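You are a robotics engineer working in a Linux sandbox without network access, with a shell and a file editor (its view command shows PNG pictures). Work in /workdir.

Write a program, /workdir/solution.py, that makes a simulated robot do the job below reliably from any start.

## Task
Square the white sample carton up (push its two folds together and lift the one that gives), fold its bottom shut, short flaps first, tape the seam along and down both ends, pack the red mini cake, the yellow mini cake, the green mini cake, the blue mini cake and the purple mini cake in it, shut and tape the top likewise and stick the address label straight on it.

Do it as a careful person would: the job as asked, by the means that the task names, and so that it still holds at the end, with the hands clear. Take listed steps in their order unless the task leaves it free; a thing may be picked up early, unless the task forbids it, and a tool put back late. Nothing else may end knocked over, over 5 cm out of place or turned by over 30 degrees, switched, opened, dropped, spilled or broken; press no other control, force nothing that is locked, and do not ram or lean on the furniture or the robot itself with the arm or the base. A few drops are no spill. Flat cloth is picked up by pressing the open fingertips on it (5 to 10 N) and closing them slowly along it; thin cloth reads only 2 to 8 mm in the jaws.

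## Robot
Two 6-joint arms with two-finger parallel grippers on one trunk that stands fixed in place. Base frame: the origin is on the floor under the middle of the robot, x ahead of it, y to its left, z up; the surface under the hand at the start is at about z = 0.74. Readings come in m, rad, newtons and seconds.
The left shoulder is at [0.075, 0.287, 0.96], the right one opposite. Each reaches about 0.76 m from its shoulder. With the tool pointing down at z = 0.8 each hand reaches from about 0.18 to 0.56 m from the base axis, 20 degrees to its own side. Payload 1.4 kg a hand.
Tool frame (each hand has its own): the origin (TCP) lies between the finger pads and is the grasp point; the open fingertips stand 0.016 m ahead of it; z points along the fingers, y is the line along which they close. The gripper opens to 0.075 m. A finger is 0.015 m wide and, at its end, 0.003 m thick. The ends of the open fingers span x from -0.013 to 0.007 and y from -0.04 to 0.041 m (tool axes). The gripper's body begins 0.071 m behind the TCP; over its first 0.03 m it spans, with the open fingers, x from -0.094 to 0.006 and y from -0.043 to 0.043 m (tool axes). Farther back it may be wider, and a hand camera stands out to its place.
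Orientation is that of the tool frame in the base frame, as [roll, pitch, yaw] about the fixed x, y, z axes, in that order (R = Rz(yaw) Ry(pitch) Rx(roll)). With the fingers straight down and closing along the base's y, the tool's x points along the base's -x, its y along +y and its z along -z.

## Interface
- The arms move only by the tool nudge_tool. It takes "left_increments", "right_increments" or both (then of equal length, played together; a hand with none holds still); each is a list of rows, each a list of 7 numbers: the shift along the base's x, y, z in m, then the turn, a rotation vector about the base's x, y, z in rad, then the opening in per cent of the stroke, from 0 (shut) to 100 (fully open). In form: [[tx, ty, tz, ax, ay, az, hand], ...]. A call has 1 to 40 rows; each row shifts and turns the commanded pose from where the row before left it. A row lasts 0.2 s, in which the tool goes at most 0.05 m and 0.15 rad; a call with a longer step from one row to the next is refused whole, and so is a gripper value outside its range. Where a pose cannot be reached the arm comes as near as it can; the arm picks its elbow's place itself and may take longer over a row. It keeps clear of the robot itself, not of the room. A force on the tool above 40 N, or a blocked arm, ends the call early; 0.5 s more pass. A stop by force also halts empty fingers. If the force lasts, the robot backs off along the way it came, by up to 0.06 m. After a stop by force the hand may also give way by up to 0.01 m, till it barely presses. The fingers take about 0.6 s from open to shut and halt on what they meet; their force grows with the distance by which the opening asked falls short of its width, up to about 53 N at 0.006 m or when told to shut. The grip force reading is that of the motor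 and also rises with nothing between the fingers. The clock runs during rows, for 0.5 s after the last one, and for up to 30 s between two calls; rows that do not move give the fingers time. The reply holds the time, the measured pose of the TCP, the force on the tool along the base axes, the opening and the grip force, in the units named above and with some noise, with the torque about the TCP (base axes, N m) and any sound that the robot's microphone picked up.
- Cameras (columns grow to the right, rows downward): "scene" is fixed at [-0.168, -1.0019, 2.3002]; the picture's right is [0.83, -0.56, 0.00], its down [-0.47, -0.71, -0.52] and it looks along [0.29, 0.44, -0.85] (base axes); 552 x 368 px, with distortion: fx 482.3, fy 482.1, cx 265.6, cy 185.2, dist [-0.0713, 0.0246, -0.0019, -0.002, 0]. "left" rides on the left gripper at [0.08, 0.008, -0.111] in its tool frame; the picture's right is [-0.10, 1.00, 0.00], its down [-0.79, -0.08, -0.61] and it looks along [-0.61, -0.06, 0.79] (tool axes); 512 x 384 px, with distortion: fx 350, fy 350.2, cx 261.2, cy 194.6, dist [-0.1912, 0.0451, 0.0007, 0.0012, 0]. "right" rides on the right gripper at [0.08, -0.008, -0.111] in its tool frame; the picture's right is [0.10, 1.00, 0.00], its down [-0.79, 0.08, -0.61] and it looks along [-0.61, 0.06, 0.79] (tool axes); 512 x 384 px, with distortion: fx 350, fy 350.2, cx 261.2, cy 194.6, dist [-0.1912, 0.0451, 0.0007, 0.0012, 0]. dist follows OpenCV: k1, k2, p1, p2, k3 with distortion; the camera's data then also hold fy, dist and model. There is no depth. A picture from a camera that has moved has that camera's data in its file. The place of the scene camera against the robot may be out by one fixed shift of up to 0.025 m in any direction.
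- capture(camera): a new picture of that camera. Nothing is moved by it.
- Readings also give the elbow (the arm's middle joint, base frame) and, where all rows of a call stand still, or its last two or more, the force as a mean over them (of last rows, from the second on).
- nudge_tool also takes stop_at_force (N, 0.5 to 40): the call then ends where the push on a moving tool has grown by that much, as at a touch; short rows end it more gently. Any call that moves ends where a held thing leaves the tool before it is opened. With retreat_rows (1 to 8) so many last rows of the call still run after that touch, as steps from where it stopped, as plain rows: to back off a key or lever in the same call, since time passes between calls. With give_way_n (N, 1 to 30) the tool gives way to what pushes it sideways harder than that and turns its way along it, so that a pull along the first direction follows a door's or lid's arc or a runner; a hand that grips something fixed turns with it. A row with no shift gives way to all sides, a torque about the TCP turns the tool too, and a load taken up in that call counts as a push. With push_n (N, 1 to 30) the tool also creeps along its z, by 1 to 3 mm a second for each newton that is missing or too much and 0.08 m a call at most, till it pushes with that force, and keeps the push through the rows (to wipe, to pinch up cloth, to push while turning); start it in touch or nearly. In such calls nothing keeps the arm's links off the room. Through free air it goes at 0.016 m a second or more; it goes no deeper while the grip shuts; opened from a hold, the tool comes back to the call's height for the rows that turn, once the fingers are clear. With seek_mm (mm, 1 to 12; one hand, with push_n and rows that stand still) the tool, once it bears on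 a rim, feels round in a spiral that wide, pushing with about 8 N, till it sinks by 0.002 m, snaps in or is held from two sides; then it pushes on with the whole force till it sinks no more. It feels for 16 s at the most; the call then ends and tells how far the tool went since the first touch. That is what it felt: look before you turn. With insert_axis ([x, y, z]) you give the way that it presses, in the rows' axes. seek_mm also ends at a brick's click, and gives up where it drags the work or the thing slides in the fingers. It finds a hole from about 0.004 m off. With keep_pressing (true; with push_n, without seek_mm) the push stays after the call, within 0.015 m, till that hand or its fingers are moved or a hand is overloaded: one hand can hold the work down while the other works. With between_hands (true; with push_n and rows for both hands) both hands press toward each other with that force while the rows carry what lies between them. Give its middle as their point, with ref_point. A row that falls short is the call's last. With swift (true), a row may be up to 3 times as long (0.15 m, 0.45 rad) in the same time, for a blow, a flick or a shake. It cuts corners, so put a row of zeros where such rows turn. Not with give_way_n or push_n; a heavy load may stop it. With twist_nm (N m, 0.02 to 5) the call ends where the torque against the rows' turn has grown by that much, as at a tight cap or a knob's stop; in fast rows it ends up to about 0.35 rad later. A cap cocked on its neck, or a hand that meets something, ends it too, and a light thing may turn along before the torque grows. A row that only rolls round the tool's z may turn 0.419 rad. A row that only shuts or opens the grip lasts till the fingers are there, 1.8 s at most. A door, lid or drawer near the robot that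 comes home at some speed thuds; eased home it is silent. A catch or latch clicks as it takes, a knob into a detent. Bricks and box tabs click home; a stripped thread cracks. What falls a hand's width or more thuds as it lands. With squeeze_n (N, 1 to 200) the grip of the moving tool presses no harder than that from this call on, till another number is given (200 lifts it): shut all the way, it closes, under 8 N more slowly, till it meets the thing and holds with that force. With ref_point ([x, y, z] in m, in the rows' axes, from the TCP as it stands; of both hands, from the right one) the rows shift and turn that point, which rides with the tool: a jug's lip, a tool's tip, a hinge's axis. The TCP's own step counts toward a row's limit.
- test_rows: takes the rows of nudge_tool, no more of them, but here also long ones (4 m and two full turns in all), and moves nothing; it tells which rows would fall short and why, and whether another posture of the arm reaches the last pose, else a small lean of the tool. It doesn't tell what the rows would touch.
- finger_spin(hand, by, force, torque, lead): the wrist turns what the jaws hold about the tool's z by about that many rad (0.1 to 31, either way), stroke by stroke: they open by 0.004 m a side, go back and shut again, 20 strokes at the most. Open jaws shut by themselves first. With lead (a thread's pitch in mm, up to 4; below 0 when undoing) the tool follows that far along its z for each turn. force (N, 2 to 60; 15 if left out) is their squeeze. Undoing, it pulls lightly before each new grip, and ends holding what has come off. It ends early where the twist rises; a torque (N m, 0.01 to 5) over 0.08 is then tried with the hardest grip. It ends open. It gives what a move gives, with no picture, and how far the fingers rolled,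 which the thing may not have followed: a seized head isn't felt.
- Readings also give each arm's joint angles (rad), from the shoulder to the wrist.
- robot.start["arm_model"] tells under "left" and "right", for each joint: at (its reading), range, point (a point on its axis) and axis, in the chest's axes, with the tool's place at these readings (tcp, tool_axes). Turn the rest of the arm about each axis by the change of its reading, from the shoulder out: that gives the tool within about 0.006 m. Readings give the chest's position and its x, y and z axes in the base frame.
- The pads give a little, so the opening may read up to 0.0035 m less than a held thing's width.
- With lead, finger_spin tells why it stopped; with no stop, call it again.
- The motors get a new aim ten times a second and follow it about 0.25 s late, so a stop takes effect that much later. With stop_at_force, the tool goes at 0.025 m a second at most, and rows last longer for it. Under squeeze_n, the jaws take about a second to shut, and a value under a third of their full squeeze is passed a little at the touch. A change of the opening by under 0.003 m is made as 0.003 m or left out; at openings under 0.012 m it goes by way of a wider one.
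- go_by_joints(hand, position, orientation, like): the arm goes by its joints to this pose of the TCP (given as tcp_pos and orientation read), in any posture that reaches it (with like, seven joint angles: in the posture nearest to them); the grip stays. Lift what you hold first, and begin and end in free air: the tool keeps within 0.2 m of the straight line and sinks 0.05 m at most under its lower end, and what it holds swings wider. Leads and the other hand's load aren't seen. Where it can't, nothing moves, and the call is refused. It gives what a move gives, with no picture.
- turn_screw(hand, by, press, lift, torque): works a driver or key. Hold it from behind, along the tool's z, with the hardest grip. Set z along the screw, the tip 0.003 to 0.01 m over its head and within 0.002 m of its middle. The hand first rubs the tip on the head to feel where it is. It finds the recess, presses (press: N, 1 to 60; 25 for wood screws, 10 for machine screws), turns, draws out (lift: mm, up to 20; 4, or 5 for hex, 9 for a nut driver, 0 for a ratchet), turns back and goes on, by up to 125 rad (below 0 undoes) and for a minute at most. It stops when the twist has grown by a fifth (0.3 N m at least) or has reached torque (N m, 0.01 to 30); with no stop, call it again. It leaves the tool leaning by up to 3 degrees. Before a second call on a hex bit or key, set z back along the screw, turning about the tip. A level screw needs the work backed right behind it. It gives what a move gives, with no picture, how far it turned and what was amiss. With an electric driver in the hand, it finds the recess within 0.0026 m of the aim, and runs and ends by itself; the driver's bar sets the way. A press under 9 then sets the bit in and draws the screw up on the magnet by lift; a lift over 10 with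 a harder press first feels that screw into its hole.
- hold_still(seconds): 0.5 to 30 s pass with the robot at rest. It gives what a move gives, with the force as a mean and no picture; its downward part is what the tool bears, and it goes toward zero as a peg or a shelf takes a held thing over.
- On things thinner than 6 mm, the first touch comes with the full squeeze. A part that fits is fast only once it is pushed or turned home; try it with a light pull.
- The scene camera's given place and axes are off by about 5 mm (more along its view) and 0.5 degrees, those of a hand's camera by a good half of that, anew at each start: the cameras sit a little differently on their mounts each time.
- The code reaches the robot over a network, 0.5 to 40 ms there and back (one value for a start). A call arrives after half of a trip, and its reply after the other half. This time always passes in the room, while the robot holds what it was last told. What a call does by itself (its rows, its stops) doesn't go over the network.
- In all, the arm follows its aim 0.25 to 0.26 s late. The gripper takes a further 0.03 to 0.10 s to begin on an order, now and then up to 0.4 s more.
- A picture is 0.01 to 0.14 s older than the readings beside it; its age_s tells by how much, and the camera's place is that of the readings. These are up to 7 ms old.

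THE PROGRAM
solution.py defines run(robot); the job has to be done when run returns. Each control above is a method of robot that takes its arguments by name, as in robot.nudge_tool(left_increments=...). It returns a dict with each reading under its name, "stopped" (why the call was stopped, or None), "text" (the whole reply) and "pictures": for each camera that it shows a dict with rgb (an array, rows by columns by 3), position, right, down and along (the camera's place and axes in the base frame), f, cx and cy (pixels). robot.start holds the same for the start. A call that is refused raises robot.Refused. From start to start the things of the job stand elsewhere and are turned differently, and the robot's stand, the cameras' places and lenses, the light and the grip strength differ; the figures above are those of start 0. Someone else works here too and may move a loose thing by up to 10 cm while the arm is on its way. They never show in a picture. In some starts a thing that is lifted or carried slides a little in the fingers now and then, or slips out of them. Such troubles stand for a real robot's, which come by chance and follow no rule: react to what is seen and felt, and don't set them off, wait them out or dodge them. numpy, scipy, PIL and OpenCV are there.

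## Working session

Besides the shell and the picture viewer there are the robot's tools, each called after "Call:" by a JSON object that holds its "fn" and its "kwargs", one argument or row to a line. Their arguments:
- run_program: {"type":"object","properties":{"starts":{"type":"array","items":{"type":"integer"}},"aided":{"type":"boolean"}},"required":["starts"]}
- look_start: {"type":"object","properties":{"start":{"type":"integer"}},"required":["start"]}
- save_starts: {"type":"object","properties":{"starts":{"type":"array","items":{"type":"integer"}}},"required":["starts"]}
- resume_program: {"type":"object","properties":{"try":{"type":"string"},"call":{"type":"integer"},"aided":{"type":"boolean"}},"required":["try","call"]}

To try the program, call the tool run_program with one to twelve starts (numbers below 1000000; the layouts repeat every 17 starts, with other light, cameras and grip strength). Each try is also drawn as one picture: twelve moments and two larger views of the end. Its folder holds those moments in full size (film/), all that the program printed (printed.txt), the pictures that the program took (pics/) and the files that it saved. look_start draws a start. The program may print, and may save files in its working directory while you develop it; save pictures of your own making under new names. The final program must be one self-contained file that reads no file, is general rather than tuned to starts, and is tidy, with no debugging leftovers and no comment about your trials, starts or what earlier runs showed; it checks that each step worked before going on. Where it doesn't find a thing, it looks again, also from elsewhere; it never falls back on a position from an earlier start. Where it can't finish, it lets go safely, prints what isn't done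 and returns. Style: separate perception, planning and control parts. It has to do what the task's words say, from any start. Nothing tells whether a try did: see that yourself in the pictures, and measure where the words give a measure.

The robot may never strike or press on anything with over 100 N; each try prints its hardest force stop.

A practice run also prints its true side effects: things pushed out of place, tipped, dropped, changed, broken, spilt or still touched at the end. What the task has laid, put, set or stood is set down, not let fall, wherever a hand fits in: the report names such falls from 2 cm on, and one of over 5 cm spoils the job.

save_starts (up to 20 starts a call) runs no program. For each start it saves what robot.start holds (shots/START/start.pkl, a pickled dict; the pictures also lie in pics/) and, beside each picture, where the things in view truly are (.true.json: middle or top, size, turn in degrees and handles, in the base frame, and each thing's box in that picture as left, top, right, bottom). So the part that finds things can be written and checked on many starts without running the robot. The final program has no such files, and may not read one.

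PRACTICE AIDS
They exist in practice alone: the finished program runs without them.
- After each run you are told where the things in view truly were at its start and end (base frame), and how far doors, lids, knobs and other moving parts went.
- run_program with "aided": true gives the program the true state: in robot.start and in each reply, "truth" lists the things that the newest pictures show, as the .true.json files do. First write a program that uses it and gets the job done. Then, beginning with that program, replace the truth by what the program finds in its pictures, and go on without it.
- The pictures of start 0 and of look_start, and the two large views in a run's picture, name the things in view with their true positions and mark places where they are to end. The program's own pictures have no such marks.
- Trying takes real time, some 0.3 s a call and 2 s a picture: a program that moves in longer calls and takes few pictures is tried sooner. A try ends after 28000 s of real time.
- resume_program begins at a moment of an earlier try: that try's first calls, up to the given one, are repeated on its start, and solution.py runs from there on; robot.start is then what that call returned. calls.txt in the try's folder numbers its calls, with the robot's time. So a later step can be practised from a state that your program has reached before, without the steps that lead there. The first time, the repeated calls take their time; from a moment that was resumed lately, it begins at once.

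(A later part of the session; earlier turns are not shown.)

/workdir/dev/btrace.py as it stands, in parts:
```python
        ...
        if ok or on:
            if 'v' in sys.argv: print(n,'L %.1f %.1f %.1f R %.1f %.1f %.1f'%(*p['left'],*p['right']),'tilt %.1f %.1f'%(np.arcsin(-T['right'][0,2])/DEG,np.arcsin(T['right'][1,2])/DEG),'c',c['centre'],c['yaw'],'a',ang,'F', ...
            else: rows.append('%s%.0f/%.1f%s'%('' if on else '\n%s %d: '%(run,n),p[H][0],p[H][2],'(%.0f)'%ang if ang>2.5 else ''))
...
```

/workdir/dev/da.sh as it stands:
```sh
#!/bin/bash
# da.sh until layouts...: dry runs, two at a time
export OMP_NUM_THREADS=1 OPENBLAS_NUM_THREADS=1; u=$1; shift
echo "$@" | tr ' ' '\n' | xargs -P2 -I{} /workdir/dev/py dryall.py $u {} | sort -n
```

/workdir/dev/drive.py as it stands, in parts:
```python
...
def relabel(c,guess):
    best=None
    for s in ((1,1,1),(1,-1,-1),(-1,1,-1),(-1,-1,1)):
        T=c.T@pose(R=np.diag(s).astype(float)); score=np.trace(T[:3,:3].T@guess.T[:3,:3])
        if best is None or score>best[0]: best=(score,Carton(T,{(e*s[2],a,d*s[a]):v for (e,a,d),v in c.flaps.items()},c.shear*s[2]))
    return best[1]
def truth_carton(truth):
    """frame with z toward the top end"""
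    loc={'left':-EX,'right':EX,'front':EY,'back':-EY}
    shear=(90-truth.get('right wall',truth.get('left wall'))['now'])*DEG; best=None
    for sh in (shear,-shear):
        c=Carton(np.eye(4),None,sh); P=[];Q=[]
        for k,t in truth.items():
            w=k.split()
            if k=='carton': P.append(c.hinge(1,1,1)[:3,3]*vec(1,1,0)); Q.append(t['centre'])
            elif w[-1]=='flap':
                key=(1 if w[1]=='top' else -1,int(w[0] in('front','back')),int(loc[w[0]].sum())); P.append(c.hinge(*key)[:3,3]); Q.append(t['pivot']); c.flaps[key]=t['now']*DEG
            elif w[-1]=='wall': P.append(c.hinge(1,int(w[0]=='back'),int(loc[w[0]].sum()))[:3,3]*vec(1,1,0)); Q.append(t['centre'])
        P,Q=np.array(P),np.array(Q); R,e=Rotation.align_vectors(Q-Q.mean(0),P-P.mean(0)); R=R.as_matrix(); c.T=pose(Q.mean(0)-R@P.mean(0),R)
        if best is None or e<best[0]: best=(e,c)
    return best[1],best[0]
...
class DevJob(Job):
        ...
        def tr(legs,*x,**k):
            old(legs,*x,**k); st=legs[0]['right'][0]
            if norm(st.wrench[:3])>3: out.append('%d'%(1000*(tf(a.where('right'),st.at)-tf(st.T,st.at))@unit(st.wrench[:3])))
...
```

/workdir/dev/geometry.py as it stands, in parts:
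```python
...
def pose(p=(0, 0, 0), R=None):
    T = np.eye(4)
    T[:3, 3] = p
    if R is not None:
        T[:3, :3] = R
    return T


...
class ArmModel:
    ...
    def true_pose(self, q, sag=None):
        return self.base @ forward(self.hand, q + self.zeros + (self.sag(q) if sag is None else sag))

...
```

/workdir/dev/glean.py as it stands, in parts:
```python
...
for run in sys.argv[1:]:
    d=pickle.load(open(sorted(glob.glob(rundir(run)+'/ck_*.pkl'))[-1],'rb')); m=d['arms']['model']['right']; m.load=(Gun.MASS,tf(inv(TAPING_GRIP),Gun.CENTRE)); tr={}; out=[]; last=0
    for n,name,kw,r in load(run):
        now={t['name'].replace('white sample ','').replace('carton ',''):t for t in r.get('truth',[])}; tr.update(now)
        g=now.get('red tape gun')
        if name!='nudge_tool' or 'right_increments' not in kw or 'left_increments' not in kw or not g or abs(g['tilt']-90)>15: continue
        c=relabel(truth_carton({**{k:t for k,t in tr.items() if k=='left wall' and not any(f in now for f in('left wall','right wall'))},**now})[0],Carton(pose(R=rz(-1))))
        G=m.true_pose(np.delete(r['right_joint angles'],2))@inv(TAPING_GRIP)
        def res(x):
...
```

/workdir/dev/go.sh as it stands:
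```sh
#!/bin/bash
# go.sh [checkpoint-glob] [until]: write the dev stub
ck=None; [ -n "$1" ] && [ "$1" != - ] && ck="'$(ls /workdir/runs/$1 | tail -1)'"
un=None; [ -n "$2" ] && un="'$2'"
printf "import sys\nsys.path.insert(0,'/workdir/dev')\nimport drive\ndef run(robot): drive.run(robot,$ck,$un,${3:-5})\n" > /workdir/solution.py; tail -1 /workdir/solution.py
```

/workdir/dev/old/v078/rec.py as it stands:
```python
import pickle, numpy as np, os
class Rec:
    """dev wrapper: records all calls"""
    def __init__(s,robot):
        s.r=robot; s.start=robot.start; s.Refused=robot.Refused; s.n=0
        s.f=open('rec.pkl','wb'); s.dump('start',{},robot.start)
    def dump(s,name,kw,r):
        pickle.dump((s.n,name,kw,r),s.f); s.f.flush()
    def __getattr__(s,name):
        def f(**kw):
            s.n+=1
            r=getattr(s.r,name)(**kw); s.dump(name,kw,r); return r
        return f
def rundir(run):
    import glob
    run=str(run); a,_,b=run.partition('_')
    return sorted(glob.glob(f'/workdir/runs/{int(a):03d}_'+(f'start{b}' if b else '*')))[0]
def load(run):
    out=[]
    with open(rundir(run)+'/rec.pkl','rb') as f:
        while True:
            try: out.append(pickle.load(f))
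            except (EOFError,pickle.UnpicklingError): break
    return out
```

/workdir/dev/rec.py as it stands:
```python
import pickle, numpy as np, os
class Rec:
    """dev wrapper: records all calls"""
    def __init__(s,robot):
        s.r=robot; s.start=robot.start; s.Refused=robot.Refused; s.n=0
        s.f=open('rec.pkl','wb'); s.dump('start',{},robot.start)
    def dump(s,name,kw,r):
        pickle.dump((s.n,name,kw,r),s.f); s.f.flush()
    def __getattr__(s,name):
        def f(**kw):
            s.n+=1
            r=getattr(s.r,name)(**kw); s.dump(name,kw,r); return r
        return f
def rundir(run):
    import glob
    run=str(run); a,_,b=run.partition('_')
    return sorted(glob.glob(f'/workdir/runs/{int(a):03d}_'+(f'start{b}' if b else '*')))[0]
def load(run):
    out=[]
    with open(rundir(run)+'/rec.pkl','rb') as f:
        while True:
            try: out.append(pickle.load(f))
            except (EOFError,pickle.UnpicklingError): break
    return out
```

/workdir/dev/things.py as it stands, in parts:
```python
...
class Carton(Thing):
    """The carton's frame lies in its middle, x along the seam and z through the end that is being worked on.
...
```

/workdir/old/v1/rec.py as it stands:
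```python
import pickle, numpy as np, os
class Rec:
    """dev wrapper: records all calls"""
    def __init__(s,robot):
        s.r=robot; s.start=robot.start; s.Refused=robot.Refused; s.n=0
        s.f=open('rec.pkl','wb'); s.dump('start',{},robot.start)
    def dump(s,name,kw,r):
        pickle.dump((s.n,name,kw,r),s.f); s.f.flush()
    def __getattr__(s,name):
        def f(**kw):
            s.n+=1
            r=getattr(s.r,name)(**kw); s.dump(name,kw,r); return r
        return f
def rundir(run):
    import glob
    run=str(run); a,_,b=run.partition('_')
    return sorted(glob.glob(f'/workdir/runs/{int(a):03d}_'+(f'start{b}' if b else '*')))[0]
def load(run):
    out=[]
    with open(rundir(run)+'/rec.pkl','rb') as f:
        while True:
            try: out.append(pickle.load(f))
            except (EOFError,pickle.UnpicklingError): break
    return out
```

```bash
cd /workdir/dev; export OMP_NUM_THREADS=1 OPENBLAS_NUM_THREADS=1; cat > ldet.py <<'E'
"""ldet.py RUN_S A B: lay-down detail"""
from drive import *
from rec import load, rundir
run,a,b=sys.argv[1],int(sys.argv[2]),int(sys.argv[3])
d=pickle.load(open(sorted(glob.glob(rundir(run)+'/ck_*.pkl'))[-1],'rb')); m=d['arms']['model']['right']; tr={}; C0=None
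for n,name,kw,r in load(run):
    now={t['name'].replace('white sample ','').replace('carton ',''):t for t in r.get('truth',[])}; tr.update(now)
    if not a<=n<=b or name!='nudge_tool': continue
    c=truth_carton({**{k:t for k,t in tr.items() if k=='left wall' and not any(f in now for f in('left wall','right wall'))},**now})[0]
    c=relabel(c,Carton(pose(R=rz(-1.4)@rx(-.7)))); T=m.true_pose(np.delete(r['right_joint angles'],2)); p=tf(inv(c.T),tf(T,TIP))
    if C0 is None: C0=inv(c.T)
    foot=tf(C0,c.at(0,(WIDTH+CARD)/2,-HEIGHT/2-FLAP))
    print(n,'tip %.0f'%(np.arccos(min(1,c.T[2,2]))/DEG),'foot',(foot*1000).round(),'finger on carton',(p*1000).round(),'world',(tf(C0@T,TIP)*1000).round(),'z',(c.T[:3,:3].T@T[:3,2]).round(2),'x',(c.T[:3,:3].T@T[:3,0]).round(2),'F',(C0[:3,:3]@r['right_contact_force']).round(),[round(v/DEG) for k,v in c.flaps.items() if k[0]<0],r.get('heard') or '')
E
./py ldet.py 85_257 432 446; echo; ./py ldet.py 85_257 466 478; echo; ./py ldet.py 85_256 326 338;echo; ./py ldet.py 85_260 336 348
```

```text
432 tip 0 foot [   0.   89. -137.] finger on carton [ 2. 66. 99.] world [ 2. 66. 99.] z [ 0.14  0.12 -0.98] x [-0.97  0.19 -0.11] F [-1. -1.  1.] [0, 0, 0, -1] 
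433 tip 0 foot [   0.   89. -137.] finger on carton [ 0. 65. 65.] world [ 0. 65. 65.] z [ 0.13  0.11 -0.98] x [-0.97  0.19 -0.11] F [1. 4. 3.] [0, 0, 0, -1] 
434 tip 0 foot [   0.   89. -137.] finger on carton [ 0. 66. 63.] world [ 0. 66. 63.] z [ 0.13  0.12 -0.98] x [-0.97  0.2  -0.11] F [-0. -2. -0.] [0, 0, 0, -1] 
435 tip 0 foot [   0.   89. -137.] finger on carton [-1. 65. 60.] world [-1. 65. 60.] z [ 0.13  0.11 -0.99] x [-0.97  0.2  -0.11] F [-1. -4. -0.] [0, 0, 0, -1] 
436 tip 0 foot [   0.   90. -137.] finger on carton [ 0. 60. 52.] world [ 0. 61. 52.] z [ 0.14  0.1  -0.99] x [-0.97  0.19 -0.12] F [2. 5. 6.] [0, 0, 0, -1] 
437 tip 10 foot [   0.   95. -137.] finger on carton [ 0. 61. 52.] world [  1. 100.  53.] z [ 0.13  0.27 -0.95] x [-0.98  0.2  -0.08] F [-0. -5.  2.] [0, 0, 0, 3] 
438 tip 24 foot [   0.   95. -138.] finger on carton [ 1. 60. 51.] world [  1. 145.  45.] z [ 0.13  0.5  -0.86] x [-0.98  0.21 -0.02] F [-1. -7.  0.] [0, 0, 0, 3] 
439 tip 0 foot [   1.   63. -136.] finger on carton [  5. 198.  26.] world [  3. 173.  26.] z [ 0.26  0.18 -0.95] x [-0.95  0.22 -0.22] F [-0. -1.  2.] [0, 0, 0, 1] 
440 tip 0 foot [   1.   64. -136.] finger on carton [  5. 230.   7.] world [  3. 205.   7.] z [ 0.26  0.19 -0.95] x [-0.95  0.23 -0.22] F [-1. -7. -2.] [0, 0, 0, 1] 
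441 tip 0 foot [   1.   63. -136.] finger on carton [  6. 239. 113.] world [  3. 214. 113.] z [ 0.3   0.38 -0.87] x [-0.9   0.41 -0.13] F [2. 8. 2.] [0, 0, 0, 1] 
442 tip 0 foot [   1.   63. -136.] finger on carton [-59.  44. 163.] world [-57.  18. 164.] z [-0.18  0.46 -0.87] x [-0.97 -0.23  0.08] F [2. 3. 4.] [0, 0, 0, 0] 
446 tip 0 foot [   1.   63. -136.] finger on carton [  46. -118.  158.] world [  53. -142.  158.] z [ 0.19  0.47 -0.86] x [ 0.81 -0.57 -0.14] F [-2.  2.  2.] [0, 0, 0, 0] 

466 tip 0 foot [   0.   88. -137.] finger on carton [ 1. 65. 65.] world [ 1. 65. 65.] z [-0.02  0.18 -0.98] x [ 0.99 -0.13 -0.04] F [0. 0. 1.] [0, 0, 0, 1] 
467 tip 0 foot [   0.   88. -137.] finger on carton [-1. 65. 61.] world [-1. 65. 61.] z [-0.02  0.17 -0.98] x [ 0.99 -0.13 -0.04] F [ 0. -1.  2.] [0, 0, 0, 1] 
468 tip 0 foot [  -0.   89. -137.] finger on carton [-3. 59. 52.] world [-3. 59. 52.] z [-0.03  0.15 -0.99] x [ 0.99 -0.13 -0.05] F [0. 1. 5.] [0, 0, 0, 1] 
469 tip 13 foot [  -0.   93. -138.] finger on carton [-2. 58. 51.] world [ -3. 105.  52.] z [-0.03  0.38 -0.92] x [ 0.99 -0.11 -0.08] F [-1. -4.  2.] [0, 0, 0, 4] 
470 tip 25 foot [  -0.   92. -139.] finger on carton [-3. 59. 52.] world [ -3. 146.  44.] z [-0.03  0.58 -0.82] x [ 0.99 -0.08 -0.1 ] F [-0. -6.  0.] [0, 0, 0, 4] 
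471 tip 36 foot [  -0.   91. -140.] finger on carton [-1. 59. 53.] world [ -1. 179.  31.] z [-0.03  0.72 -0.69] x [ 0.99 -0.06 -0.11] F [-1. -6. -1.] [0, 0, 0, 4] 
472 tip 90 foot [  25.  -12. -134.] finger on carton [ 20. -54.  79.] world [ -2. 203.   7.] z [0.   0.98 0.17] x [ 0.94  0.06 -0.33] F [ 0. -7. -2.] [0, 0, 1, 0] 
473 tip 90 foot [  30.  -14. -136.] finger on carton [  27. -164.   87.] world [ -1. 210. 116.] z [0.06 0.87 0.49] x [ 0.93  0.13 -0.34] F [1. 7. 2.] [0, 0, 1, 0] 
474 tip 90 foot [  30.  -14. -136.] finger on carton [  20. -229.  -87.] world [ 36.  40. 182.] z [0.39 0.87 0.31] x [ 0.73 -0.08 -0.68] F [-0.  3.  2.] [0, 0, 1, 0] 
478 tip 90 foot [  30.  -14. -136.] finger on carton [   5. -232. -140.] world [ 34. -16. 185.] z [0.39 0.86 0.32] x [ 0.72 -0.08 -0.69] F [-1.  3.  3.] [0, 0, 1, 0] 

326 tip 2 foot [  -0.   88. -136.] finger on carton [-2. 68. 64.] world [-2. 68. 64.] z [-0.13  0.09 -0.99] x [ 0.98  0.18 -0.11] F [-1.  1.  1.] [0, 0, 0, 1] 
327 tip 2 foot [  -0.   88. -136.] finger on carton [-2. 67. 61.] world [-2. 67. 61.] z [-0.13  0.08 -0.99] x [ 0.98  0.18 -0.11] F [-1.  3.  1.] [0, 0, 0, 1] 
328 tip 2 foot [   0.   89. -137.] finger on carton [-2. 61. 51.] world [-2. 62. 51.] z [-0.14  0.07 -0.99] x [ 0.98  0.18 -0.12] F [-2.  3.  5.] [0, 0, 0, 1] 
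329 tip 10 foot [   0.   92. -138.] finger on carton [-2. 61. 51.] world [ -3. 104.  51.] z [-0.14  0.28 -0.95] x [ 0.98  0.2  -0.08] F [ 2. -8.  2.] [0, 0, 0, 3] 
330 tip 23 foot [   0.   92. -139.] finger on carton [-1. 61. 53.] world [ -2. 147.  44.] z [-0.26  0.58 -0.77] x [ 0.96  0.27 -0.11] F [-0. -3.  3.] [0, 0, 0, 3] 
331 tip 35 foot [   0.   92. -140.] finger on carton [-2. 61. 53.] world [ -2. 182.  29.] z [-0.26  0.73 -0.63] x [ 0.95  0.29 -0.06] F [ 1. -4.  1.] [0, 0, 0, 3] 
332 tip 89 foot [  39.  -24. -135.] finger on carton [ 42. -51.  86.] world [ -1. 201.   2.] z [-0.17  0.95  0.27] x [ 0.96  0.22 -0.17] F [  2. -10.  -2.] [0, 0, 1, 0] 
333 tip 90 foot [  39.  -24. -133.] finger on carton [  44. -162.   92.] world [ -3. 213. 110.] z [-0.12  0.87  0.47] x [0.99 0.13 0.02] F [-2.  8.  3.] [1, 0, 1, 0] 
334 tip 90 foot [  38.  -25. -133.] finger on carton [  85. -229.  -73.] world [ 94.  76. 182.] z [0.26 0.86 0.44] x [ 0.92 -0.08 -0.38] F [-2.  2.  1.] [1, 0, 1, 0] 
338 tip 90 foot [  38.  -25. -133.] finger on carton [  50. -230. -125.] world [ 80.  15. 185.] z [0.25 0.86 0.44] x [ 0.92 -0.08 -0.38] F [-1.  3.  2.] [1, 0, 1, 0] 

337 tip 2 foot [   0.   88. -136.] finger on carton [ 0. 71. 94.] world [ 0. 71. 94.] z [-0.12  0.1  -0.99] x [ 0.99  0.06 -0.11] F [ 2. -8. -4.] [0, 0, 0, 0] 
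338 tip 2 foot [   0.   88. -136.] finger on carton [-1. 72. 67.] world [-1. 72. 67.] z [-0.12  0.11 -0.99] x [ 0.99  0.06 -0.11] F [ 0. -1.  3.] [0, 0, 0, 0] 
339 tip 2 foot [   0.   88. -136.] finger on carton [-1. 72. 59.] world [-1. 72. 59.] z [-0.12  0.1  -0.99] x [ 0.99  0.05 -0.11] F [ 1. -4.  0.] [0, 0, 0, 0] 
340 tip 2 foot [   0.   88. -136.] finger on carton [-1. 72. 59.] world [-1. 72. 59.] z [-0.12  0.1  -0.99] x [ 0.99  0.05 -0.11] F [ 1. -1. -0.] [0, 0, 0, 0] 
341 tip 2 foot [   0.   88. -136.] finger on carton [-2. 72. 60.] world [-2. 72. 60.] z [-0.12  0.1  -0.99] x [ 0.99  0.06 -0.11] F [ 2. -3. -0.] [0, 0, 0, 0] 
342 tip 1 foot [   0.   88. -137.] finger on carton [-3. 67. 51.] world [-3. 68. 51.] z [-0.11  0.08 -0.99] x [ 0.99  0.06 -0.11] F [-0.  0.  2.] [0, 0, 0, 0] 
343 tip 10 foot [   0.   91. -138.] finger on carton [-1. 67. 52.] world [ -1. 109.  51.] z [-0.1   0.29 -0.95] x [ 0.99  0.07 -0.09] F [ 1. -8.  1.] [0, 0, 0, 2] 
344 tip 24 foot [  -0.   91. -138.] finger on carton [-3. 68. 53.] world [ -3. 152.  42.] z [-0.1   0.51 -0.86] x [ 0.99  0.09 -0.07] F [ 1. -6.  0.] [0, 0, 0, 2] 
345 tip 35 foot [   0.   91. -139.] finger on carton [-4. 70. 54.] world [ -3. 189.  25.] z [-0.22  0.75 -0.63] x [ 0.98  0.18 -0.12] F [0. 3. 1.] [0, 0, 0, 3] 
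346 tip 46 foot [  -1.   82. -140.] finger on carton [-4. 68. 56.] world [ -5. 211.   6.] z [-0.46  0.73 -0.5 ] x [ 0.88  0.43 -0.19] F [-0. -8. -1.] [0, 0, 0, 3] 
347 tip 90 foot [  -5.   43. -136.] finger on carton [  -7. -164.   31.] world [ -5. 217. 112.] z [-0.45  0.78  0.44] x [0.89 0.41 0.19] F [-1.  8.  2.] [0, 0, 1, 0] 
348 tip 90 foot [  -5.   42. -136.] finger on carton [  84. -231. -114.] world [ 79.  71. 183.] z [0.12 0.87 0.49] x [ 0.99 -0.08 -0.1 ] F [-0.  3.  2.] [0, 0, 1, 0] 
```

```bash
cd /workdir/dev; export OMP_NUM_THREADS=1 OPENBLAS_NUM_THREADS=1; ./da.sh - 3; ./go.sh - upend 3
```

```text
3 gun [ 0.46 -0.62] 13 carton [ 0.37 -0.21] -87 1017s upend: square the carton 0.06; stand the carton up 0.03; stand the carton up 0.03 | bottom: slide the carton 0.08 | yellow: pack the yellow cake 0.09 | blue: take the blue cake 0.10
def run(robot): drive.run(robot,None,'upend',3)
```

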